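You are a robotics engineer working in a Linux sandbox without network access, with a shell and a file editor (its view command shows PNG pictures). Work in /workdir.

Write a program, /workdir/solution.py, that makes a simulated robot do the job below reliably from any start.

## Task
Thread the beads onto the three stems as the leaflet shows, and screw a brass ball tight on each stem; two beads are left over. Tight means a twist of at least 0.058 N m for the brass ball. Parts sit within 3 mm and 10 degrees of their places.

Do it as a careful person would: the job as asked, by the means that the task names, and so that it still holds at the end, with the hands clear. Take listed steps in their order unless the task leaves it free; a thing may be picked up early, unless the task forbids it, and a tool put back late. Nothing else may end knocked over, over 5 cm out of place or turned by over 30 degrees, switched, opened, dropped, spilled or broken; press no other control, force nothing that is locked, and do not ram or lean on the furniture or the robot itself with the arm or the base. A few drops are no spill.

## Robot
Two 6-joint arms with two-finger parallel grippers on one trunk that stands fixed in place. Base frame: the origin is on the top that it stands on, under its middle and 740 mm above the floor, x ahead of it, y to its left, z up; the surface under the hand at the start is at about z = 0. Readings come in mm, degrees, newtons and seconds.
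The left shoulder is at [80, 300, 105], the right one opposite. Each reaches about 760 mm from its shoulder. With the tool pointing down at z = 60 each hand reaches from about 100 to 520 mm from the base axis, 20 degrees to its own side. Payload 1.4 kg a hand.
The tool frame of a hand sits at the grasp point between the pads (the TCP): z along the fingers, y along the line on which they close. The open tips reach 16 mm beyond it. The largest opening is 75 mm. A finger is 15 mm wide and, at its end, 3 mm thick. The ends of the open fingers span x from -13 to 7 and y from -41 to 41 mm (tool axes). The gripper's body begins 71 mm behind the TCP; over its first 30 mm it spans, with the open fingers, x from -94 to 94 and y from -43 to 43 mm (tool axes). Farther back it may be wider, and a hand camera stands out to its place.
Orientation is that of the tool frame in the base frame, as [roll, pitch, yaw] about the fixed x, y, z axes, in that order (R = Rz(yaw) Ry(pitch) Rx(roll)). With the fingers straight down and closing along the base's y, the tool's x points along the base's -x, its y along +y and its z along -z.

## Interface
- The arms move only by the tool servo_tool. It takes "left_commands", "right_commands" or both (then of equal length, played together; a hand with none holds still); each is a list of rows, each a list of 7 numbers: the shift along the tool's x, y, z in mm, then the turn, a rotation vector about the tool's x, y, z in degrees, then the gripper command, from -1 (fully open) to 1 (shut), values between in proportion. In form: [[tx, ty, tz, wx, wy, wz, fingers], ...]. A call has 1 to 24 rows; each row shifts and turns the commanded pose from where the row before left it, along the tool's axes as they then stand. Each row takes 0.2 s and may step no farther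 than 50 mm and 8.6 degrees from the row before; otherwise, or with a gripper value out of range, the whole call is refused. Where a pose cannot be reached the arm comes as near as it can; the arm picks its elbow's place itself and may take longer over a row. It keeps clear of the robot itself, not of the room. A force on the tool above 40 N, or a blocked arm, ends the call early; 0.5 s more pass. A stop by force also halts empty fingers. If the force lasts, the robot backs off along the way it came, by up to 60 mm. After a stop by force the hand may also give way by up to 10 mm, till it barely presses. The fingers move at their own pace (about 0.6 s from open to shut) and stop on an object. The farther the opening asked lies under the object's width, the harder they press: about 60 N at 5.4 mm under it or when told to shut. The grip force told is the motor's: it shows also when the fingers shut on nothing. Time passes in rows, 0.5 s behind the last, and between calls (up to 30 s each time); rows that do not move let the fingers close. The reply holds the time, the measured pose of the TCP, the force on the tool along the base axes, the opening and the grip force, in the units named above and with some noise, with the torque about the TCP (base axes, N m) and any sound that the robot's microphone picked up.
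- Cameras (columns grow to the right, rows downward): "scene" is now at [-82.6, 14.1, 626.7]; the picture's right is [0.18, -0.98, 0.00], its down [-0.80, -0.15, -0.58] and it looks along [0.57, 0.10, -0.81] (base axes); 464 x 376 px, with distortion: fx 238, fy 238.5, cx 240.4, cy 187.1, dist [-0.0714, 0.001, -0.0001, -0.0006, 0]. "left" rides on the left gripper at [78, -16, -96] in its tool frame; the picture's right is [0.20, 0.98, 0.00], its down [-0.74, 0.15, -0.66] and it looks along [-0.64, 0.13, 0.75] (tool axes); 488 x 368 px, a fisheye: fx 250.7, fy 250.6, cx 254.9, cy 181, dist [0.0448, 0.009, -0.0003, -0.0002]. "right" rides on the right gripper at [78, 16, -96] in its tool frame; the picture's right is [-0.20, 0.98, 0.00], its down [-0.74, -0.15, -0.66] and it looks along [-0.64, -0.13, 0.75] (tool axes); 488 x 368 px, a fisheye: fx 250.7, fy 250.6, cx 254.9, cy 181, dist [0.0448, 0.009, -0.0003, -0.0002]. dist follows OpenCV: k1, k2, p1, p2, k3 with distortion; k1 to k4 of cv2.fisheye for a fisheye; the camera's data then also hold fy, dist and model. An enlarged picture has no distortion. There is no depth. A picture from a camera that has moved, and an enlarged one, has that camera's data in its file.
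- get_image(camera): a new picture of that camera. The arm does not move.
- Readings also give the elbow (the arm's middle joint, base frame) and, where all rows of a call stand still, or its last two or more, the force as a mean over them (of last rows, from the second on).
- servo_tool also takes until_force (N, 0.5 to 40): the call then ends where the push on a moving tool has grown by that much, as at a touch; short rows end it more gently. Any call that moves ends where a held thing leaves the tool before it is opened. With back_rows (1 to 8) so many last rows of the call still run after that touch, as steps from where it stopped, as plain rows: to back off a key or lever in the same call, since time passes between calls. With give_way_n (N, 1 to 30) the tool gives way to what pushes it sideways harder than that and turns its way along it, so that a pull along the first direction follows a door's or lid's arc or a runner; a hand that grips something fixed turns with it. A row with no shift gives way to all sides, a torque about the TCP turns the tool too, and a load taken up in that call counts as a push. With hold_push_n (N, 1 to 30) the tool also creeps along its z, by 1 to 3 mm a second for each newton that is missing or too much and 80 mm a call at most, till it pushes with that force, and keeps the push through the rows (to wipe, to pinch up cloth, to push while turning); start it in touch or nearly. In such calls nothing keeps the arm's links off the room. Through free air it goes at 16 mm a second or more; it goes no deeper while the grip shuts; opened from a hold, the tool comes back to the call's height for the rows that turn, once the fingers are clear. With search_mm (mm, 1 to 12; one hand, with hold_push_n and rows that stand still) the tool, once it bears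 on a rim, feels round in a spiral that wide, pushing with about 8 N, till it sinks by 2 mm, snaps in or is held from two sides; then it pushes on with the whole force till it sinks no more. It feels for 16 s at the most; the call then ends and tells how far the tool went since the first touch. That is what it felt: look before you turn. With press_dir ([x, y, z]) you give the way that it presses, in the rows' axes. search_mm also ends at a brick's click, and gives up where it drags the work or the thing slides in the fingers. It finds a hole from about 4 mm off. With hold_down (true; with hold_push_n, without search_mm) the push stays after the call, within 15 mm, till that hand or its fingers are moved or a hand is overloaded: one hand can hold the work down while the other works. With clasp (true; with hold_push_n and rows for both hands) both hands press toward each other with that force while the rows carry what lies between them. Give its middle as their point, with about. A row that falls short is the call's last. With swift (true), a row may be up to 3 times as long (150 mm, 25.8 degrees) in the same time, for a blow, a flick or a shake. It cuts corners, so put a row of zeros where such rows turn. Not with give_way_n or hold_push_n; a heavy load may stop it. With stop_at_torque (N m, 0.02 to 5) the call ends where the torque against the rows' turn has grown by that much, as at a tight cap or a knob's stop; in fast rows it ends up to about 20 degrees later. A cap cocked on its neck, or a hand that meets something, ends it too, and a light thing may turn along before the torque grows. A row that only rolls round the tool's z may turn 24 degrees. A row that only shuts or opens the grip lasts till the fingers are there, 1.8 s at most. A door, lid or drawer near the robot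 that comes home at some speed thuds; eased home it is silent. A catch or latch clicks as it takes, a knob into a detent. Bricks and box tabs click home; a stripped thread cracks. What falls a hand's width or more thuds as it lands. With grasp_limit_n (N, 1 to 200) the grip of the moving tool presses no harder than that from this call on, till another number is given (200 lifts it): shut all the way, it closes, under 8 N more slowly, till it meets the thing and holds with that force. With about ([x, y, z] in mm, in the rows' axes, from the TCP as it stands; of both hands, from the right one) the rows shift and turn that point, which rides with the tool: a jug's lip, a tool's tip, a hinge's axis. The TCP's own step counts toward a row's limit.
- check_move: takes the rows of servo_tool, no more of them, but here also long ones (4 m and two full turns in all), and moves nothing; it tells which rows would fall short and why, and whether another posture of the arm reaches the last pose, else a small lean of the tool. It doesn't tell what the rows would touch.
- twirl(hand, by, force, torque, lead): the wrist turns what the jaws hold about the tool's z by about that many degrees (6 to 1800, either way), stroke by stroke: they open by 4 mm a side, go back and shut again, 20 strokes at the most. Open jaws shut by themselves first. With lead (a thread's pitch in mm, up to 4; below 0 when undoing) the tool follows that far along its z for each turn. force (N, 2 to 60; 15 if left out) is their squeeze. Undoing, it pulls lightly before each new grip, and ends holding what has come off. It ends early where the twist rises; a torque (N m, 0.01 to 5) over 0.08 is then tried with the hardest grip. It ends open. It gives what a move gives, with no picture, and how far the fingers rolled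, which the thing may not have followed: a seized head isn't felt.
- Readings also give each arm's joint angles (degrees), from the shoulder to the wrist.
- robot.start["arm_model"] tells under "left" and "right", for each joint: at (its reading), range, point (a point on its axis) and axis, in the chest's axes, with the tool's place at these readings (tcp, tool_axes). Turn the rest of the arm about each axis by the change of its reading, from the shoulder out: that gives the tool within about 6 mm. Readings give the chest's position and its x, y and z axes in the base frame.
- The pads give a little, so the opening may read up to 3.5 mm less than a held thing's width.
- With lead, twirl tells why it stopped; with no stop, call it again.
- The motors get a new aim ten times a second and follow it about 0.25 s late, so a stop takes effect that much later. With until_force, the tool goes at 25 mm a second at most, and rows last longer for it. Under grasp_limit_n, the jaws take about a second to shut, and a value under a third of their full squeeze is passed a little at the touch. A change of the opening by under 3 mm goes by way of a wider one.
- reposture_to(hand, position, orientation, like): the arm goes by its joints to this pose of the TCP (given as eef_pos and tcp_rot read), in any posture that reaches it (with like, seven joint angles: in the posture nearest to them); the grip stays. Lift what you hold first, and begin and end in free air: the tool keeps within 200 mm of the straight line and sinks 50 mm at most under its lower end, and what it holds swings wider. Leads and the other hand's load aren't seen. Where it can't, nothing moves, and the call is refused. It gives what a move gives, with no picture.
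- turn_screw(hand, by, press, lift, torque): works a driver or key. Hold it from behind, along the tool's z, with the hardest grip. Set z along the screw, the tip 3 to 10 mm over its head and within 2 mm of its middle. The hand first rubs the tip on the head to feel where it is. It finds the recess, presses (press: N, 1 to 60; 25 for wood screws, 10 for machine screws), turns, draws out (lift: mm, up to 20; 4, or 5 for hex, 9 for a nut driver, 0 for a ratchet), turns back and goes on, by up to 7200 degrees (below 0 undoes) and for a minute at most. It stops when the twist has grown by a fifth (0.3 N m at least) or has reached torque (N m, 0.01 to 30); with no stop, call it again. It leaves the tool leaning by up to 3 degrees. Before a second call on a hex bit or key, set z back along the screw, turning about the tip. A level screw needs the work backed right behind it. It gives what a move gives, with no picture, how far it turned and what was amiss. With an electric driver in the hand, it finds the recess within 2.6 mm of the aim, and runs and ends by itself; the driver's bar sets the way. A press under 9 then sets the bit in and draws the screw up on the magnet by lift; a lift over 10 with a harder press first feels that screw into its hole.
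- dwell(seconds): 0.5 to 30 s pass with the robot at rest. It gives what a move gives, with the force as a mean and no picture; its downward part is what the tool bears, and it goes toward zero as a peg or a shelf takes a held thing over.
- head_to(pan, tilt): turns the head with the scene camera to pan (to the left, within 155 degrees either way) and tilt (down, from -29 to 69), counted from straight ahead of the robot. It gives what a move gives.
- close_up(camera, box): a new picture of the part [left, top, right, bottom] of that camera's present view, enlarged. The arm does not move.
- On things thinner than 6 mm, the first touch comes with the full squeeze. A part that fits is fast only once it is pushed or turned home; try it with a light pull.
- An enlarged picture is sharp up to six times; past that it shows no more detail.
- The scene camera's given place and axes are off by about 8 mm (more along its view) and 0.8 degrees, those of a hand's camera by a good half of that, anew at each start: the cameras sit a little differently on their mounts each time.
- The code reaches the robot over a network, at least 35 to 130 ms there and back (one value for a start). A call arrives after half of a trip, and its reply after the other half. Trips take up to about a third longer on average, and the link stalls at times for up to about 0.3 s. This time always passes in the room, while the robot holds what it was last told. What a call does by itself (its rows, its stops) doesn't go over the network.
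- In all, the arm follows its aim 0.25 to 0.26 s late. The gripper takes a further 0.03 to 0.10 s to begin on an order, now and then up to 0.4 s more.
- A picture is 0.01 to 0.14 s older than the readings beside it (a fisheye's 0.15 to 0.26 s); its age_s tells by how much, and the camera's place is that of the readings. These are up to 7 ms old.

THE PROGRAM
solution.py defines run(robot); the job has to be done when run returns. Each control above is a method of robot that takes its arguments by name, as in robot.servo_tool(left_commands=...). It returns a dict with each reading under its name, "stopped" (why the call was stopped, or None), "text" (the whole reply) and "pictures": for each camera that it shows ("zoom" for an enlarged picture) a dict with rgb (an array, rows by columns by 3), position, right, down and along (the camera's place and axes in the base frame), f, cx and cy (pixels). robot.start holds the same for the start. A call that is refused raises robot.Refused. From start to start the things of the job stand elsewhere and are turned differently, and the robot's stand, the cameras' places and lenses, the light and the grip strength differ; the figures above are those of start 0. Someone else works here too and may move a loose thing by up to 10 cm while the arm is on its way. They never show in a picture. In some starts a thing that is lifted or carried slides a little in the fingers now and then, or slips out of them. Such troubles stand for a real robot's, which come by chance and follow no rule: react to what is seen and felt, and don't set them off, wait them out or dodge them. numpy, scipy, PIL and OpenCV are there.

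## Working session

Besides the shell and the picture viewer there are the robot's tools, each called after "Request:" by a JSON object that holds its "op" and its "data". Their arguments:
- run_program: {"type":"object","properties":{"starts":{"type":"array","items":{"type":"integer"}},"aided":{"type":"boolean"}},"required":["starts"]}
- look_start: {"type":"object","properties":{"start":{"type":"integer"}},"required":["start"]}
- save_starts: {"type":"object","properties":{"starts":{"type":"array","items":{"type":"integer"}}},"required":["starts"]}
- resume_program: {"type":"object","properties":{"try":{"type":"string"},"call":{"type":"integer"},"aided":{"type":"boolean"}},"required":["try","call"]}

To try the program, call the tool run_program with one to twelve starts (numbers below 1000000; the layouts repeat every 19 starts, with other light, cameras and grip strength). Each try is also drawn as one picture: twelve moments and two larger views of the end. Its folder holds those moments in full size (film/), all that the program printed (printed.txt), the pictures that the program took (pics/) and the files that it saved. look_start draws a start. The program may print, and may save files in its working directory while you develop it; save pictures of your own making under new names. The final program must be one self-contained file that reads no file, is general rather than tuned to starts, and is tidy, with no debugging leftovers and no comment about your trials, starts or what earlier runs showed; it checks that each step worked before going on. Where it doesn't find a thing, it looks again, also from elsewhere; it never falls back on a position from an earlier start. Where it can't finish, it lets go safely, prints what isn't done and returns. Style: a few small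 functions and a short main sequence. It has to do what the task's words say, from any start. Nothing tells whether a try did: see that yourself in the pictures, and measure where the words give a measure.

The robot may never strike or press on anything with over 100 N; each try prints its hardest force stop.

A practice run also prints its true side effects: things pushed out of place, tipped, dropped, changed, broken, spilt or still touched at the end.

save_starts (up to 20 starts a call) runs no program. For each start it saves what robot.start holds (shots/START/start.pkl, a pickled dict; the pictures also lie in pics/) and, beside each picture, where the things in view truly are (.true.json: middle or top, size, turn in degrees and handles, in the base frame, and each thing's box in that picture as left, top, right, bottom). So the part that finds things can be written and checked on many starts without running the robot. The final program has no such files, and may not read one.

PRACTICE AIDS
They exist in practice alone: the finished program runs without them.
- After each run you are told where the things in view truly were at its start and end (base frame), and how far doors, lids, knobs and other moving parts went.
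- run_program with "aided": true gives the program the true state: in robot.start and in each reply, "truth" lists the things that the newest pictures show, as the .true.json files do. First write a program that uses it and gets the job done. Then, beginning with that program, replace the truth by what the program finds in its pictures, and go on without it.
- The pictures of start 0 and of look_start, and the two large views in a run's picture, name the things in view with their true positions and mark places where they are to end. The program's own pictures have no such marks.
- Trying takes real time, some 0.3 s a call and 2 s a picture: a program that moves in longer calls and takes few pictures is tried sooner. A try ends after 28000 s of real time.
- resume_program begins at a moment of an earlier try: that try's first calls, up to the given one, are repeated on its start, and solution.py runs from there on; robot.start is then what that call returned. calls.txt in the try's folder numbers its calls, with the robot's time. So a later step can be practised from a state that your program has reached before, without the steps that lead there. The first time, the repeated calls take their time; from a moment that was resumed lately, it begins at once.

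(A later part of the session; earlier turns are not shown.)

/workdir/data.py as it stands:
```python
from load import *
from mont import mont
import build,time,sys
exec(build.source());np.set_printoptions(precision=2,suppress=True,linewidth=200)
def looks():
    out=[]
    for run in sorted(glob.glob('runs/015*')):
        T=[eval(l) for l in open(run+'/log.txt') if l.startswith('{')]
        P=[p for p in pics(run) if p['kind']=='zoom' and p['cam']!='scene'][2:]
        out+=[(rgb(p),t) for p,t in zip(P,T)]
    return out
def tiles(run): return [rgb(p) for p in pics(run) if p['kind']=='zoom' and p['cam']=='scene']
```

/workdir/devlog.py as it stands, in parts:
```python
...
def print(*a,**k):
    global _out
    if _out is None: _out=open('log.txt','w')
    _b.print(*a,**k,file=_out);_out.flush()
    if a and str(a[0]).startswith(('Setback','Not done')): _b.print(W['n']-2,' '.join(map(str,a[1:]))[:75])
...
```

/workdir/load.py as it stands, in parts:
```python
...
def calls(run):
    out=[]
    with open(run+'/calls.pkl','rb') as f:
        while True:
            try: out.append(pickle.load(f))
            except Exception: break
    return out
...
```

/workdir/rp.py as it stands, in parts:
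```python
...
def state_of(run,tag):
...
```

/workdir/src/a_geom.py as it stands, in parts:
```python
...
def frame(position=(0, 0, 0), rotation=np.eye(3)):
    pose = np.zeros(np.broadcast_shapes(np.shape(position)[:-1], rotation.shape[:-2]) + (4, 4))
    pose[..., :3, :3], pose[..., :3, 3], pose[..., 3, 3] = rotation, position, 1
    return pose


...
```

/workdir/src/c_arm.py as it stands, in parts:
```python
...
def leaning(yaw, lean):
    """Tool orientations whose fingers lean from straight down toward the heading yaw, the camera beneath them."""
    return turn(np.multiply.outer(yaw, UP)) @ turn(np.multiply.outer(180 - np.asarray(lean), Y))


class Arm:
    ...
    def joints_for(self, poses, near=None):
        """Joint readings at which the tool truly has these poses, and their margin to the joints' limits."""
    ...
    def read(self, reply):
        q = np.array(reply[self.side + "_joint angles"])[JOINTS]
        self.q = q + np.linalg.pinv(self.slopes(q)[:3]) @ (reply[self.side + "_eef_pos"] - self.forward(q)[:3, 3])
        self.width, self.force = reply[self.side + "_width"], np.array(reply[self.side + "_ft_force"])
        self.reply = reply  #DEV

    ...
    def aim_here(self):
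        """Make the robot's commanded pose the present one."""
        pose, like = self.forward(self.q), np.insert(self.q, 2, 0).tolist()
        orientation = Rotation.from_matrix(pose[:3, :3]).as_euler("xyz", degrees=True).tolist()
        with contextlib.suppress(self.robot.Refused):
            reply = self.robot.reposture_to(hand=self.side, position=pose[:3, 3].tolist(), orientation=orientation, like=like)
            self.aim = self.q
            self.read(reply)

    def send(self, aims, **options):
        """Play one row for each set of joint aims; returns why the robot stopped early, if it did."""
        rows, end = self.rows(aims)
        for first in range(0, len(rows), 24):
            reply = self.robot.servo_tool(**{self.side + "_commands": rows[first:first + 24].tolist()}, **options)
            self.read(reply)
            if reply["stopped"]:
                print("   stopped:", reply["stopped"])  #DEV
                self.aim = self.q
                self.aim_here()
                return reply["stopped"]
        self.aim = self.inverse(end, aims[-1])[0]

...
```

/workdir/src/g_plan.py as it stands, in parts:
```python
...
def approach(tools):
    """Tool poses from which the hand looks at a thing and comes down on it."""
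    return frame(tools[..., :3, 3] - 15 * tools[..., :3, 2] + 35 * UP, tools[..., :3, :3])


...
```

```bash
cd /workdir && cp -r src src_bak5 && cat t_seq.py t_behind.py t_plan.py rp.py ed.py devlog.py keep.sh; cat t_balls.py
```

```text
"""python3 t_seq.py run tag colour shape stem [n] : planned regrasp sequence from a saved state"""
exec(open('rp.py').read())
def desc(T): return (round(yaw_of(T)),round(lean_of(T)))
def sequence(arms,tb,th,stem,n=4):
    kind=th.kind
    for it in range(5):
        t0=time.time();W=list(itertools.islice(plans(arms,tb,th,stem),n));s=f"  {kind} {th.centre} tilt {angle(th.pose[:3,2],UP):.0f} az {np.degrees(np.arctan2(th.pose[1,2],th.pose[0,2])):.0f}"
        print(s,[(w.arm.side[0],round(w.cost,1),desc(w.tool),round(w.width),round(w.arm.reach(w.tool))) for w in W],round(time.time()-t0,1),'s')
        if not W: return
        w=W[0];tb.forget(th);h=Thing(kind,inv(w.tool)@th.pose);P,pc=over_stem(w.arm,tb,h,stem)
        if pc.min()<np.inf: return print('     -> stem',desc(P[pc.argmin()]))
        spot=free_spot(w.arm,tb)
        for m in ('on end','lying','anyhow'):
            P,pc=on_spot(w.arm,tb,h,spot,m)
            if pc.min()<np.inf: break
        P=P[pc.argmin()];print('     ->',m,spot,desc(P),round(angle((P@h.pose)[:3,2],UP)))
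        th=Thing(kind,frame(apply(P,h.centre)) if m=='on end' else P@h.pose,99);tb.add([th])
if __name__=='__main__':
    arms,t=state_of('runs/'+sys.argv[1],sys.argv[2]);sequence(arms,t,t.loose(tuple(sys.argv[3:5]))[0],int(sys.argv[5]),int((sys.argv[6:] or [4])[0]))
exec(open('rp.py').read())
def hp2(width):
    fingers = [(x, side * (width / 2 + y), z) for z in (16, 11, 5, -2, -10, -20, -32, -45, -58) for side in (-1, 1)
               for x in np.linspace(7, z - 20.2, int((27 - z) / 14) + 2) for y in (0, np.interp(z, (-70, -10, 16), (30, 8.5, 3.5)))]
    points = np.vstack([fingers, grid(np.linspace(-94, 10, 7), np.linspace(-43, 43, 5), (-71, -101)), grid((-20, 10), (-64, 64), (-71, -85)),
                        grid((60,78,96),(-32,0,32),(-78,-112)),grid((20,40),(-16,16),(-105,-125)),
                        lathe([(32, z) for z in range(-110, -240, -25)], 8) - 44 * X])
    return points, np.interp(points[:, 2], (-70, -30, 16), (11, 6, 1.2))
arms,t=state_of('runs/028_start101','19_0')
t.sightings=[s for s in t.sightings if s[0].kind!=BALL]
for name,hp in (('now',hand_points),('slim',hp2)):
    hand_points=hp;print(name)
    for x in (-62,-56,-50,50,56,62,68):
        o=[]
        for y in (-56,-28,0,28,56):
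            th=Thing(BALL,t.base@frame([x,y,27.9]),99);t.sightings.append([th]);W=list(itertools.islice(plans(arms,t,th,1),30));t.forget(th)
            o.append(f"{len(W):2d}"+(f" {W[0].arm.side[0]}{yaw_of(W[0].tool):5.0f}{lean_of(W[0].tool):4.0f}" if W else ' '*11))
        print(x,' | '.join(o),flush=True)
exec(open('data.py').read())
class R: start=pickle.load(open('shots/0/start.pkl','rb'))
arms=[Arm(R,s) for s in ('left','right')]
LAY=pickle.load(open('layouts.pkl','rb'))
def world(k):
    p=pickle.load(open(f'shots/{k}/start.pkl','rb'))['pictures']['scene'];pl,_=plan_view([p],camera_pose(p));m=dark_block(pl)
    B=np.array([min((315,265),key=lambda x:abs(x-m[0]-7)),min((55,5,-45,-95,-145),key=lambda y:abs(y-m[1])),0.])
    tb=Table();tb.base=tb.board=frame(B);tb.leaflet=frame(B+[198,0,0]);rng=np.random.default_rng(k)
    for t in LAY[k]:
        if any(w in t['name'] for w in ('base','board','leaflet')): continue
        kind=tuple(t['name'].split()[:2]);yaw=t['yaw'] if t['tilt']%180==0 or kind[1]=='cube' else rng.uniform(0,360)
        if kind[1]=='disc' and t['tilt']%180: 
            d=np.subtract(t['centre'],B+[34,0,0]);yaw=(0 if d[0]>0 else 180) if abs(d[0])>127 else 90*np.sign(d[1])
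        th=Thing(kind,frame(np.array(t['centre'])+3.5*UP*(kind==BALL),turn(yaw*UP)@turn(min(t['tilt'],180-t['tilt'])*Y)),99)
        if t['tilt']%180==0: th.settle(LEVELS)
        tb.sightings.append([th])
    return tb
def desc(T): return (round(np.degrees(np.arctan2(-T[0,1],T[1,1]))),round(np.degrees(np.arctan2(-T[2,0],-T[2,2]))))
def one(k):
    tb=world(k);out=[];t0=time.time()
    for stem,kind in [(s,x) for s in range(3) for x in STACKS[s]]+[(s,BALL) for s in (2,0,1)]:
        L=tb.loose(kind)
        if not L and kind==BALL: L=[Thing(BALL,frame([150,0,16.3]),99)];tb.sightings.append(L)
        if L:
            th=L[0]
            for it in range(4):
                w=next(plans(arms,tb,th,stem),None);tb.forget(th)
                s=f"  {kind} {th.centre} tilt {angle(th.pose[:3,2],UP):.0f}"
                if not w: out.append(s+' NONE');break
                g=inv(w.tool)@th.pose;P,pc=over_stem(w.arm,tb,Thing(kind,g),stem);aside=pc.min()==np.inf
                if aside:
                    spot=free_spot(w.arm,tb)
                    for landing in ('on end','lying','anyhow'):
                        P,pc=on_spot(w.arm,tb,Thing(kind,g),spot,landing)
                        if pc.min()<np.inf: break
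                P=P[pc.argmin()]
                if w.cost>13 or aside or it:
                    out.append(s+f" cost {w.cost:.1f} {w.arm.side} {desc(w.tool)} {apply(inv(w.tool),th.centre)} w{w.width:.0f} -> {desc(P)}"+(f" aside {(P@g)[:3,3]}" if aside else ''))
                if not aside: break
                th=Thing(kind,P@g,99)
                if abs(th.pose[2,2])>0.85: th.pose=frame(th.centre,swing(th.pose[:3,2]*np.sign(th.pose[2,2]),UP)@th.pose[:3,:3])
                th.settle(LEVELS);tb.sightings.append([th])
        tb.stacks[stem].append(Thing(kind,frame(tb.next_place(stem,kind[1]))))
    print(k,round(time.time()-t0),'\n'.join(out),flush=True)
if __name__=='__main__':
    from multiprocessing import Pool
    cv2.setNumThreads(1);Pool(2).map(one,[int(a) for a in sys.argv[1:]] or range(19),1)
"""replay helpers: L=looks_of(run); arm,table=world_of(run,L[i])"""
exec(open('data.py').read())
def looks_of(run):
    out=[]
    with open(run+'/looks.pkl','rb') as f:
        while True:
            try: out.append(pickle.load(f))
            except Exception: return out
_P={}
def world_of(run,l):
    if run not in _P: _P[run]=(calls(run)[0][3],{p['n']:p for p in pics(run) if p['kind']=='zoom'})
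    start,P=_P[run];pic=rgb(P[l['n']])
    class R:
        def close_up(**k): return {'pictures':{'zoom':pic}}
    for c,p in start['pictures'].items(): p['rgb']=np.zeros((376,464,3) if c=='scene' else (368,488,3),np.uint8)
    R.start=start;a=Arm(R,l['side']);a.q,a.errors,a.width=l['q'],l['errors'],l['width']
    t=Table();t.base,t.board=l['base'],l['board'];t.eye=frame([-80,0,626]);t.stacks=[[Thing(*x) for x in s] for s in l.get('stacks',[[],[],[]])];return a,t,pic
def state_of(run,tag):
    d=pickle.load(open(f'{run}/states/{tag}.pkl','rb'));start=calls(run)[0][3]
    for c,p in start['pictures'].items(): p['rgb']=np.zeros((376,464,3) if c=='scene' else (368,488,3),np.uint8)
    class R: pass
    R.start=start;arms=[Arm(R,s) for s in('left','right')];t=Table()
    for a,x in zip(arms,d['arms']):
        for k,v in x.items(): setattr(a,k,v if k!='held' else v and Thing(*v))
    for k,v in d['table'].items(): setattr(t,k,v)
    t.stacks=[[Thing(*x) for x in s] for s in d['stacks']];t.sightings=[[Thing(*x) for x in s] for s in d['sightings']]
    return arms,t
def sub(f,a,b,count=1):
    s=open(f).read();assert a in s,(f,a);open(f,'w').write(s.replace(a,b,count))
def between(f,a,b,new):
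    s=open(f).read();i=s.index(a);j=s.index(b,i) if b else len(s);open(f,'w').write(s[:i]+new+s[j:])
# ---- practice-only recording wrapper ----
import builtins as _b, pickle as _pk, time as _t, traceback as _tb
_out=None
def print(*a,**k):
    global _out
    if _out is None: _out=open('log.txt','w')
    _b.print(*a,**k,file=_out);_out.flush()
    if a and str(a[0]).startswith(('Setback','Not done')): _b.print(W['n']-2,' '.join(map(str,a[1:]))[:75])
class _Rec:
    def __init__(s,r):
        s._r=r;s.start=r.start;s.Refused=r.Refused;s.n=0;s.f=open('calls.pkl','wb');s._put('start',{},r.start)
    def _put(s,name,k,r):
        d={a:b for a,b in r.items() if a!='pictures'}
        d['pictures']={c:{a:b for a,b in p.items() if a!='rgb'} for c,p in r.get('pictures',{}).items()}
        _pk.dump((s.n,name,k,d),s.f);s.f.flush()
    def __getattr__(s,name):
        f=getattr(s._r,name)
        def g(**k):
            r=f(**k);s.n+=1;s.truth=r.get('truth',[]);s._put(name,k,r)
            for l in r.get('text','').splitlines():
                if 'sound' in l.lower() or 'heard' in l.lower() or 'microphone' in l.lower(): print('   SOUND',l)
            return r
        return g
_run=run
def run(robot):
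    global REC
    t=_t.time();REC=_Rec(robot)
    try: _run(REC)
    except Exception: print(_tb.format_exc());_b.print(_tb.format_exc()[-600:])
    _b.print('real s',round(_t.time()-t),_t.strftime('%H:%M:%S'))
for r in runs/*/; do r=${r%/}; if [ -d $r/pics ] && [ ! -d $r/kept ]; then cp -al $r/pics $r/kept; fi; done
exec(open('rp.py').read())
LAY=pickle.load(open('layouts.pkl','rb'));OUT={}
for run in sorted(glob.glob('runs/02[4578]_*'),key=lambda r:(int(r.split('start')[1])%19,r)):
    try: d=pickle.load(open(run+'/states/0_0.pkl','rb'))
    except Exception: continue
    base=d['table']['base'];k=int(run.split('start')[1])%19
    B=np.array([min((315,265),key=lambda x:abs(x-base[0,3])),min((55,5,-45,-95,-145),key=lambda y:abs(y-base[1,3])),0])
    t=Table();t.sightings=[[Thing(*x) for x in s] for s in d['sightings']]
    balls=sorted([(apply(inv(base),b.centre)+B).round().astype(int).tolist() for b in t.loose(BALL)])
    print(k,run[5:],B[:2],balls);OUT[k]=(B,balls)
pickle.dump(OUT,open('balls.pkl','wb'))
```

```bash
cd /workdir && export OMP_NUM_THREADS=1 OPENBLAS_NUM_THREADS=1 && cat > t_lean.py <<'E'
exec(open('rp.py').read())
arms,t=state_of('runs/028_start112','0_0');a=arms[0]
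print(a.limits,a.points)
for r in (200,220,240,260,280,300,320):
    o=[]
    for lean in range(-45,46,5):
        T=frame([80+r,300,17],leaning(0,lean));q,m=a.joints_for(T);q2,m2=a.joints_for(approach(T));o.append(f"{lean}:{min(m,m2):.0f}")
    print(r,' '.join(o))
B=pickle.load(open('balls.pkl','rb'))
for k in sorted(B): print(k,B[k][0][:2],[(b[0]-int(B[k][0][0]),b[1]-int(B[k][0][1])) for b in B[k][1]],B[k][1])
E
python3 t_lean.py; cat t_probe.py; python3 t_probe.py | head -70
```

```text
[[-148.  173.]
 [ -88.  118.]
 [  25.  175.]
 [ -88.   88.]
 [   2.  178.]
 [-118.  118.]] [[ 60.  300.   64.2]
 [ 80.  299.7 105.1]
 [191.6 298.5 344.4]
 [443.5 295.6 356. ]
 [481.8 295.2 281.3]
 [441.7 295.1 246.7]]
200 -45:-15 -40:-11 -35:-7 -30:-3 -25:2 -20:6 -15:10 -10:14 -5:18 0:22 5:26 10:31 15:35 20:32 25:28 30:24 35:19 40:15 45:10
220 -45:-18 -40:-14 -35:-9 -30:-5 -25:-1 -20:4 -15:8 -10:13 -5:18 0:22 5:27 10:31 15:36 20:36 25:31 30:27 35:22 40:18 45:13
240 -45:-22 -40:-18 -35:-13 -30:-8 -25:-3 -20:2 -15:7 -10:12 -5:17 0:21 5:26 10:31 15:36 20:40 25:35 30:30 35:25 40:21 45:16
260 -45:-28 -40:-22 -35:-17 -30:-11 -25:-6 -20:-1 -15:5 -10:10 -5:15 0:21 5:26 10:31 15:37 20:42 25:39 30:34 35:29 40:24 45:19
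280 -45:-35 -40:-28 -35:-22 -30:-15 -25:-9 -20:-4 -15:2 -10:8 -5:14 0:19 5:25 10:31 15:37 20:42 25:43 30:38 35:33 40:28 45:23
300 -45:-99 -40:-39 -35:-29 -30:-21 -25:-14 -20:-7 -15:-1 -10:6 -5:12 0:18 5:24 10:30 15:36 20:42 25:48 30:42 35:37 40:32 45:27
320 -45:-99 -40:-99 -35:-99 -30:-30 -25:-20 -20:-12 -15:-4 -10:3 -5:9 0:16 5:22 10:29 15:35 20:42 25:48 30:47 35:41 40:36 45:31
0 [315 -45] [(-126, -2), (-102, 117), (175, 78)] [[189, -47, 16], [213, 72, 16], [490, 33, 16]]
1 [315  55] [(-60, -47), (72, -5), (172, 194)] [[255, 8, 28], [387, 50, 28], [487, 249, 16]]
2 [315   5] [(-71, 214), (66, 75), (172, -52)] [[244, 219, 28], [381, 80, 28], [487, -47, 16]]
3 [315  55] [(65, -120), (125, 56), (131, 101)] [[380, -65, 28], [440, 111, 28], [446, 156, 28]]
4 [315   5] [(-118, 139), (123, 159), (160, -11)] [[197, 144, 16], [438, 164, 28], [475, -6, 28]]
5 [265 -45] [(130, 186), (152, 51), (153, 102)] [[395, 141, 28], [417, 6, 28], [418, 57, 28]]
6 [315  55] [(-102, 26), (142, -222)] [[213, 81, 16], [457, -167, 28]]
7 [315   5] [(-116, 84), (61, 341), (104, 33)] [[199, 89, 16], [376, 346, 16], [419, 38, 28]]
8 [315 -45] [(-79, 23), (-52, 239), (152, -93)] [[236, -22, 28], [263, 194, 28], [467, -138, 28]]
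9 [315 -45] [(-113, 245), (-72, 298), (103, -5)] [[202, 200, 16], [243, 253, 16], [418, -50, 28]]
10 [265 -45] [(-140, -42), (-103, -16), (119, 309)] [[125, -87, 16], [162, -61, 16], [384, 264, 16]]
11 [315 -95] [(-154, -210), (-106, -2), (-66, -58)] [[161, -305, 16], [209, -97, 16], [249, -153, 28]]
12 [315 -45] [(75, 24), (155, -138), (171, -144)] [[390, -21, 28], [470, -183, 28], [486, -189, 16]]
13 [315  55] [(-141, 49), (-58, 301), (60, -184)] [[174, 104, 16], [257, 356, 16], [375, -129, 28]]
14 [ 315 -145] [(-105, 133), (-78, 335), (78, 240)] [[210, -12, 16], [237, 190, 16], [393, 95, 28]]
15 [265   5] [(-121, -43), (-86, -62), (171, 83)] [[144, -38, 16], [179, -57, 28], [436, 88, 16]]
16 [265 -45] [(66, 3), (89, -104), (116, 154)] [[331, -42, 28], [354, -149, 28], [381, 109, 28]]
17 [265 -45] [(-134, 19), (-104, -242), (151, 183)] [[131, -26, 16], [161, -287, 16], [416, 138, 28]]
18 [265   5] [(-143, 48), (53, 306), (156, -83)] [[122, 53, 16], [318, 311, 9], [421, -78, 28]]
import pickle,re,numpy as np,collections
D=pickle.load(open('runs/026_start0/probe.pkl','rb'));rs=np.arange(160,60,-5)
T=collections.defaultdict(dict)
def first(text):
    m=re.search(r'fall short: row ([\d, ]+)\(row \d+: ([^;]*)',text)
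    if not m: return 99,''
    return int(m.group(1).split(',')[0]),m.group(2)
why=collections.Counter()
for az,z,tilt,yaw,lean,Q,M,text in D:
    f,w=first(text);why[w]+=1
    k=f-5 # index of first failing r
    lim=np.argmax(M<2) if (M<2).any() else 99
    ok=min(k,lim,20)
    T[az,z,tilt][yaw,lean]=('  -  ' if ok<=0 else '%4d%s'%(rs[ok-1],'j' if lim<=k and lim<99 else ' '))
if __name__=='__main__':
    print(why)
    for key,t in T.items():
        print(key,' '.join('%5d'%l for l in range(-40,41,10)))
        for yaw in range(-120,121,20): print('%12d'%yaw,' '.join(t.get((yaw,l),'     ') for l in range(-40,41,10)))
Counter({"the arm would meet the robot's body": 504, 'joint 6 at its end (1 is at the shoulder)': 51, '': 17, 'joint 4 at its end (1 is at the shoulder)': 3})
(-17, 14, 0)   -40   -30   -20   -10     0    10    20    30    40
        -120  155   160   155   150   130   130    -     -        
        -100  120   120   120   120   115   110   115    -     -  
         -80  100   100   100   100   105   105   110   110   135j
         -60  100   105   105    90   100   110   115   115   120 
         -40   95   115   125   135   135   145   135   140   155 
         -20   90   110   130   145    -     -     -     -     -  
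           0   85   105   125   145    -     -     -     -     -  
          20   75    85    95   110   125   145   150    -     -  
          40   65    65    70    75    90   100   110   150   160 
          60   65    65    80    95   105   110   120   120   125 
          80   70    85    95   105   110   115   115   110   135j
         100   90   105   110   110   115   115   110    -     -  
         120  115   120   120   125   125   125    -     -        
(-50, 14, 0)   -40   -30   -20   -10     0    10    20    30    40
        -120   -     -     -     -     -    145    -     -        
        -100   -    150   150   150   145   140   130    -     -  
         -80  155   135   130   130   125   125   125   120   140j
         -60  120   120   125   125   120   120   120   120   120 
         -40  105   115   125   135   135   145   140   135   140 
         -20  100   110   130   145    -     -     -     -     -  
           0   90   105   125   145    -     -     -     -     -  
          20   75    85    95   110   125   145   150    -     -  
          40   65    70    75    80    90   100   110    -     -  
          60   65    65    80    90   105   110   120   130   145 
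          80   70    85    95   105   110   120   130   140   145 
         100   90   105   110   115   120   125   130    -     -  
         120  115   120   120   125   125   125    -     -        
(-17, 60, 0)   -40   -30   -20   -10     0    10    20    30    40
        -120  160   135   130   130   125   120    -     -        
        -100  120   105   105   110   110   110   105    -     -  
         -80   90    95   100   105   110   110   115   115   135j
         -60   85    85    90    95   105   115   120   125   125 
         -40   90    95   100   115   120   120   130   140   125 
         -20   -     95   105   125   145    -     -     -     -  
           0   -     90   105   120   145    -     -     -     -  
          20   -     65    70    75    90   100   140   155    -  
          40   70    75    80    85    95   100   110   120   125 
          60   80    85    90   100   105   110   115   120   125 
          80   90    95   100   105   110   110   115   115   135j
         100  105   105   110   110   110   110   105    -     -  
         120  125   130   130   130   125   120    -     -        
(-17, 14, 15)   -40   -30   -20   -10     0    10    20    30    40
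        -120  135   140   140   135   105   110    -     -        
        -100  105   105   105   105    95    95    95    -     -  
         -80   80    80    80    85    90    90    95    95   160j
         -60   80    80    70    80    90    95   100   100   100 
         -40   80    90   100    95   100    95   100   115   125 
         -20   85   100   115   130   145   160    -    150   160 
           0   90   110   130   145    -     -     -     -     -  
          20   90   105   125   140   155    -     -     -     -  
          40   80    90   100   110   125   140   135    -     -  
          60   75    80    85    95   110   120   130   130   140 
          80   85    95   110   120   125   130   135   130   130j
         100  105   115   125   130   130   135   130    -     -  
         120  135   150   150   145   145    -     -     -        
(-17, 14, -15)   -40   -30   -20   -10     0    10    20    30    40
        -120   -     -     -     -    155    -     -     -        
        -100  140   140   140   140   135   130   130    -     -  
         -80  125   115   115   115   120   125   125   130   130j
         -60  130   135   135   135   130   125   125   140   140 
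         -40  115   135   150   160    -     -     -     -     -  
         -20  100   120   140   155    -     -     -     -     -  
           0   80    95   110   130   150    -     -     -     -  
          20   65    65    65    80    90    95   100    -     -  
          40   65    65    65    70    85    95   105   120   125 
          60   65    65    70    80    90    95   100   100   100 
          80   65    70    80    85    90    95    95    90   160j
         100   75    85    90    90    95    95    95    -     -  
```

```bash
cd /workdir && cat > t_txt.py <<'E'
exec(open('rp.py').read())
import collections,re
C=collections.Counter();EX={}
for run in sorted(glob.glob('runs/028_*')):
    for n,name,k,d in calls(run):
        if name in('servo_tool','reposture_to'):
            for l in d.get('text','').splitlines():
                if re.match(r'^(time|left_|right_|chest|head)',l): continue
                key=name+': '+re.sub(r'-?\d+(\.\d+)?','N',l)[:260];C[key]+=1;EX.setdefault(key,(run,n,l))
for k,v in C.most_common(40): print(v,EX[k][0][5:],EX[k][1],EX[k][2][:420])
E
python3 t_txt.py
```

```text
4102 028_start100 5 right joints allow a turn about the tool's z of: [120.0, -120.0]
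3251 028_start100 3 left joints allow a turn about the tool's z of: [120.0, -120.0]
37 028_start100 509 left hand out of reach, approached as far as the arm can: row 3 (row 3: the arm would meet the robot's body; short by 4.0 mm and 0.0 degrees)
33 028_start103 669 stopped in row 4 (right hand): the torque grew by the amount asked; the commanded pose is now the measured one
24 028_start101 756 stopped in row 5 (left hand): the torque grew by the amount asked; the commanded pose is now the measured one
22 028_start105 312 right hand out of reach, approached as far as the arm can: row 1 (row 1: the arm would meet the other arm; short by 13.0 mm and 1.0 degrees)
15 028_start100 245 heard: thud
13 028_start105 306 right hand out of reach, approached as far as the arm can: row 4 (row 4: the arm would meet the robot's body; short by 8.0 mm and 0.0 degrees)
2 028_start105 319 right hand out of reach, approached as far as the arm can: row 4 (row 4: the arm can't take that pose from this posture; short by 21.0 mm and 1.0 degrees)
1 028_start98 92 left hand out of reach, approached as far as the arm can: row 14 (row 14: joint 6 at its end (1 is at the shoulder); short by 2.0 mm and 8.0 degrees)
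```

```bash
cd /workdir && cat cl.py; cat > t_txt2.py <<'E'
exec(open('rp.py').read())
for run in sorted(glob.glob('runs/028_*')):
    L=[n for n,name,k,d in calls(run) if 'out of reach' in d.get('text','')]
    print(run,L)
E
python3 t_txt2.py
```

```text
"""python3 cl.py run from to : compact call list"""
import sys,load,numpy as np
np.set_printoptions(precision=1,suppress=True,linewidth=220)
C=load.calls(sys.argv[1]);a,b=int(sys.argv[2]),int(sys.argv[3])
for n,name,k,r in C[a:b+1]:
    if name in('close_up','get_image'): print(n,name,k.get('camera'));continue
    if name=='check_move': print(n,name,r['text'][:150]);continue
    side='left' if 'left_commands' in k or k.get('hand')=='left' else 'right'
    rows=k.get(side+'_commands',[])
    print(n,name[:5],side[0],len(rows),'t',r['time'],np.array(r[side+'_eef_pos']),np.delete(r[side+'_joint angles'],2),'F',np.array(r[side+'_ft_force']),'w',r[side+'_width'],(r['stopped'] or '')[:60], ' | '.join(l[:200] for l in r['text'].splitlines() if 'short' in l or 'reach' in l))
runs/028_start100 [509, 684, 771, 1039, 1237, 1322, 1408, 1494, 1668, 1964, 2055, 2059, 2343, 2429, 2605, 2808, 2979, 3065, 3235, 3521, 3701, 3787, 3965]
runs/028_start101 [280, 282, 286, 287, 288, 289, 290]
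runs/028_start103 []
runs/028_start105 [306, 307, 308, 309, 310, 311, 312, 313, 314, 315, 316, 319, 376, 377, 378, 379, 380, 381, 382, 383, 384, 385, 386, 389, 486, 533, 606, 941]
runs/028_start106 []
runs/028_start109 [442, 443, 444, 445, 446]
runs/028_start111 [277]
runs/028_start112 []
runs/028_start95 []
runs/028_start96 []
runs/028_start97 []
runs/028_start98 [90, 91, 92, 141, 169, 183, 187, 201, 211, 225, 274]
```

```bash
cd /workdir && python3 cl.py runs/028_start101 272 296 | cut -c1-330; python3 cl.py runs/028_start98 84 96 | cut -c1-330;  python3 cl.py runs/028_start98 137 144 | cut -c1-330; python3 cl.py runs/028_start100 505 514 | cut -c1-330
```

```text
272 check_move every row is in reach
273 servo l 1 t 430.2 [254.5  71.9 177.6] [ 56.2  -3.9  97.1  68.8 113.5  50.8] F [ 0.1 -0.8  0.4] w 29.9  
274 repos l 0 t 430.9 [254.5  71.9 177.6] [ 56.2  -3.9  97.1  68.8 113.5  50.8] F [0.2 0.4 0. ] w 29.9  
275 servo l 11 t 433.7 [157.2  63.9  66.8] [ 67.  -19.8 136.3  34.4  87.9  -4. ] F [ 3.  -4.7  1.1] w 29.9  
276 servo l 7 t 435.7 [154.8  67.7  69.8] [ 66.8 -23.2 138.3  33.5  87.1  -5.6] F [ 0.6 -2.5  1.9] w 29.9  
277 close_up left
278 check_move left hand would fall short: row 15, 16 (row 15: the arm would meet the robot's body; short by 9.0 mm and 0.0 degrees; another posture of the arm reach
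279 check_move every row is in reach
280 servo l 10 t 442.5 [153.4  66.8  29.1] [ 67.3 -21.8 148.1  20.1  87.4  -4.9] F [2.4 0.9 3.9] w 29.9  left hand out of reach, approached as far as the arm can: row 4 (row 4: the arm would meet the robot's body; short by 6.0 mm and 0.0 degrees)
281 servo l 4 t 443.9 [154.4  61.7  28.2] [ 67.4 -21.8 149.1  17.4  87.2  -4.9] F [1.3 0.6 3.2] w 29.9  
282 servo l 4 t 444.7 [154.4  62.1  27.3] [ 67.4 -21.8 149.3  17.2  87.3  -4.9] F [2.  0.1 3.3] w 29.9  left hand out of reach, approached as far as the arm can: row 1 (row 1: the arm would meet the robot's body; short by 4.0 mm and 1.0 degrees)
283 servo l 4 t 446.1 [154.4  62.   27.2] [ 67.5 -21.8 149.4  17.1  87.3  -4.9] F [ 1.5 -0.4  3.7] w 29.9  
284 servo l 4 t 447.4 [154.3  62.1  27. ] [ 67.5 -21.8 149.4  17.1  87.3  -4.9] F [ 0.9 -0.3  2.6] w 29.9  
285 servo l 4 t 448.9 [154.2  62.3  26.8] [ 67.5 -21.8 149.4  17.1  87.3  -4.9] F [1.8 0.8 2.8] w 29.9  
286 servo l 4 t 449.7 [154.   62.2  26.8] [ 67.5 -21.8 149.4  17.1  87.3  -4.9] F [ 2.2 -0.1  2.9] w 29.9  left hand out of reach, approached as far as the arm can: row 1 (row 1: the arm would meet the robot's body; short by 7.0 mm and 0.0 degrees)
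287 servo l 4 t 450.4 [153.9  62.3  26.8] [ 67.5 -21.8 149.4  17.1  87.3  -4.9] F [0.3 0.5 3.6] w 29.9  left hand out of reach, approached as far as the arm can: row 1 (row 1: the arm would meet the robot's body; short by 7.0 mm and 0.0 degrees)
288 servo l 4 t 451.2 [153.9  62.3  26.7] [ 67.5 -21.8 149.5  17.1  87.3  -4.9] F [ 0.5 -0.6  2.7] w 29.9  left hand out of reach, approached as far as the arm can: row 1 (row 1: the arm would meet the robot's body; short by 7.0 mm and 0.0 degrees)
289 servo l 4 t 452.0 [153.8  62.4  26.6] [ 67.5 -21.8 149.5  17.1  87.3  -4.9] F [ 2.1 -0.1  3.5] w 29.9  left hand out of reach, approached as far as the arm can: row 1 (row 1: the arm would meet the robot's body; short by 6.0 mm and 0.0 degrees)
290 servo l 4 t 452.8 [153.8  62.4  26.5] [ 67.5 -21.8 149.5  17.1  87.3  -4.8] F [0.  0.3 3.6] w 29.9  left hand out of reach, approached as far as the arm can: row 1 (row 1: the arm would meet the robot's body; short by 6.0 mm and 0.0 degrees)
291 servo l 1 t 454.6 [153.7  62.6  26.3] [ 67.5 -21.8 149.5  17.1  87.3  -4.9] F [0.3 0.7 3.7] w 15.0  
292 servo l 11 t 457.3 [155.1  55.5 109.5] [ 66.  -26.  132.7  37.2  84.1  -6. ] F [-1.7 -1.  -5.3] w 15.0  
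293 repos l 0 t 458.1 [155.   55.4 109.3] [ 66.1 -26.  132.8  37.1  84.2  -5.9] F [ 0.  -0.5  0.1] w 15.0  
294 servo l 9 t 460.5 [154.9  55.2 138.9] [ 66.1 -26.  126.1  43.8  84.1  -6. ] F [-2.2  3.4 -3.5] w 15.0  
295 repos l 0 t 461.3 [154.9  55.2 138.9] [ 66.1 -26.  126.1  43.8  84.1  -6. ] F [-0.8  0.3 -0.7] w 15.0  
296 servo l 1 t 462.1 [156.1  51.8 135.1] [ 66.2 -24.2 125.5  43.7  84.2  -6. ] F [-1.4  4.3 -5.4] w 15.0  
84 check_move left hand would fall short: row 12, 13, 14, 15, 16, 17, 18, 19, 20, 21, 22, 23, 24 (row 12: the arm would meet the robot's body; short by 8.0 mm and 0
85 check_move left hand would fall short: row 15, 16, 17, 18, 19, 20, 21 (row 15: the arm would meet the robot's body; short by 6.0 mm and 0.0 degrees; another post
86 check_move every row is in reach
87 servo l 1 t 107.8 [198.9 157.5  74.6] [ 52.9 -27.7 137.3  52.5 110.3  53. ] F [-0.2 -3.8  2.2] w 39.1  
88 repos l 0 t 108.6 [198.9 157.3  74.7] [ 53.  -27.7 137.3  52.5 110.3  53.1] F [ 1.  -0.9  0.4] w 39.1  
89 servo l 1 t 109.4 [210.3 141.7  73.8] [ 53.  -22.2 134.3  50.5 110.3  53. ] F [-0.8  3.2 -2.3] w 39.1  
90 servo l 24 t 111.7 [194.8 168.4  62.2] [ 62.8 -20.2 137.1  51.5 114.3  12.7] F [ 1.4 -0.4  2.2] w 39.1  left hand out of reach, approached as far as the arm can: row 9 (row 9: the arm would meet the robot's body; short by 1.0 mm and 3.0 degrees)
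91 servo l 2 t 112.5 [195.2 168.8  62.3] [ 62.8 -20.2 137.1  51.5 114.4  12.1] F [1.6 0.2 3.8] w 39.1  left hand out of reach, approached as far as the arm can: row 1 (row 1: the arm would meet the robot's body; short by 5.0 mm and 7.0 degrees)
92 servo l 24 t 115.9 [175.5 142.2  47.7] [ 65.2 -40.6 152.5  49.9 116.4 116.4] F [ 1.  -3.2  2.1] w 39.1  left hand out of reach, approached as far as the arm can: row 14 (row 14: joint 6 at its end (1 is at the shoulder); short by 2.0 mm and 8.0 degrees)
93 servo l 13 t 119.0 [174.9 170.8  43.8] [ 57.1 -35.9 148.4  49.5 112.2  63.5] F [-2.4  2.1 -4.6] w 39.1  
94 repos l 0 t 119.8 [174.6 170.7  43.8] [ 57.3 -35.9 148.4  49.6 112.3  63.7] F [-0.7  0.   0.8] w 39.1  
95 servo l 9 t 122.2 [173.2 172.   74. ] [ 57.4 -36.8 141.7  57.5 112.2  63.5] F [ 3.4  0.9 -3.6] w 39.1  
96 repos l 0 t 122.9 [173.2 172.2  73.9] [ 57.4 -36.8 141.7  57.5 112.2  63.5] F [ 0.7  0.7 -0.6] w 39.1  
137 check_move every row is in reach
138 servo r 1 t 195.5 [ 195.6 -532.1  222.3] [-61.   -5.8  87.4  78.2  88.8   3.3] F [ 3.3 -4.5  5.1] w 38.9  
139 repos r 0 t 196.3 [ 195.6 -532.   222.2] [-61.   -5.8  87.4  78.2  88.8   3.3] F [ 0.8  0.  -0.2] w 38.9  
140 servo r 24 t 201.7 [438.3 -92.  213.3] [ 39.8  28.3  53.1  82.5 105.2 -66.7] F [-7.6 -7.3 -7.1] w 38.9  
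141 servo r 11 t 204.5 [212.  187.1 199. ] [ 84.4  45.1  33.2  85.5 112.5 -98.5] F [-0.1 -1.  -0.2] w 38.9  right hand out of reach, approached as far as the arm can: row 11 (row 11: the arm would meet the other arm; short by 14.0 mm and 3.0 degrees)
142 servo r 10 t 207.1 [207.5 151.9  80.1] [ 84.7  38.4  70.6  65.  113.  -98.8] F [-0.3 11.   1.5] w 38.9  
143 close_up right
144 repos r 0 t 222.7 [207.4 151.4  80.1] [ 84.7  38.3  70.9  64.9 113.  -98.8] F [ 0.  -1.  -0.6] w 38.9  
505 check_move every row is in reach
506 servo l 1 t 573.0 [192.1 545.6 225.2] [-61.6  -4.3  85.5  77.6  89.8  -1.7] F [ 0.9 -0.2 -2.9] w 35.0  
507 repos l 0 t 573.8 [192.6 545.5 224.9] [-61.5  -4.3  85.5  77.6  89.7  -1.7] F [-0.8  0.4  0.2] w 35.0  
508 servo l 14 t 577.2 [178.2 174.3  68. ] [ 33.4  -5.6 125.4  67.8  84.3  32. ] F [ 5.1 -1.5  2.3] w 35.0  
509 servo l 9 t 578.4 [124.8 226.7  66.4] [ 27.7 -22.9 138.6  72.5  85.   27.3] F [ 1.3 -3.2  2.4] w 35.0  left hand out of reach, approached as far as the arm can: row 3 (row 3: the arm would meet the robot's body; short by 4.0 mm and 0.0 degrees)
510 close_up left
511 check_move left hand would fall short: row 12, 13, 14, 15, 16, 17, 18, 19, 20, 21, 22, 23, 24 (row 12: the arm would meet the robot's body; short by 14.0 mm and 
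512 check_move left hand would fall short: row 12, 13, 14, 15, 16, 17, 18, 19, 20, 21, 22, 23, 24 (row 12: the arm would meet the robot's body; short by 13.0 mm and 
513 check_move left hand would fall short: row 12, 13, 14, 15, 16, 17, 18, 19, 20, 21, 22, 23, 24 (row 12: the arm would meet the robot's body; short by 8.0 mm and 0
514 check_move left hand would fall short: row 12, 13, 14, 15, 16, 17, 18, 19, 20, 21, 22, 23, 24 (row 12: the arm would meet the robot's body; short by 5.0 mm and 0
```

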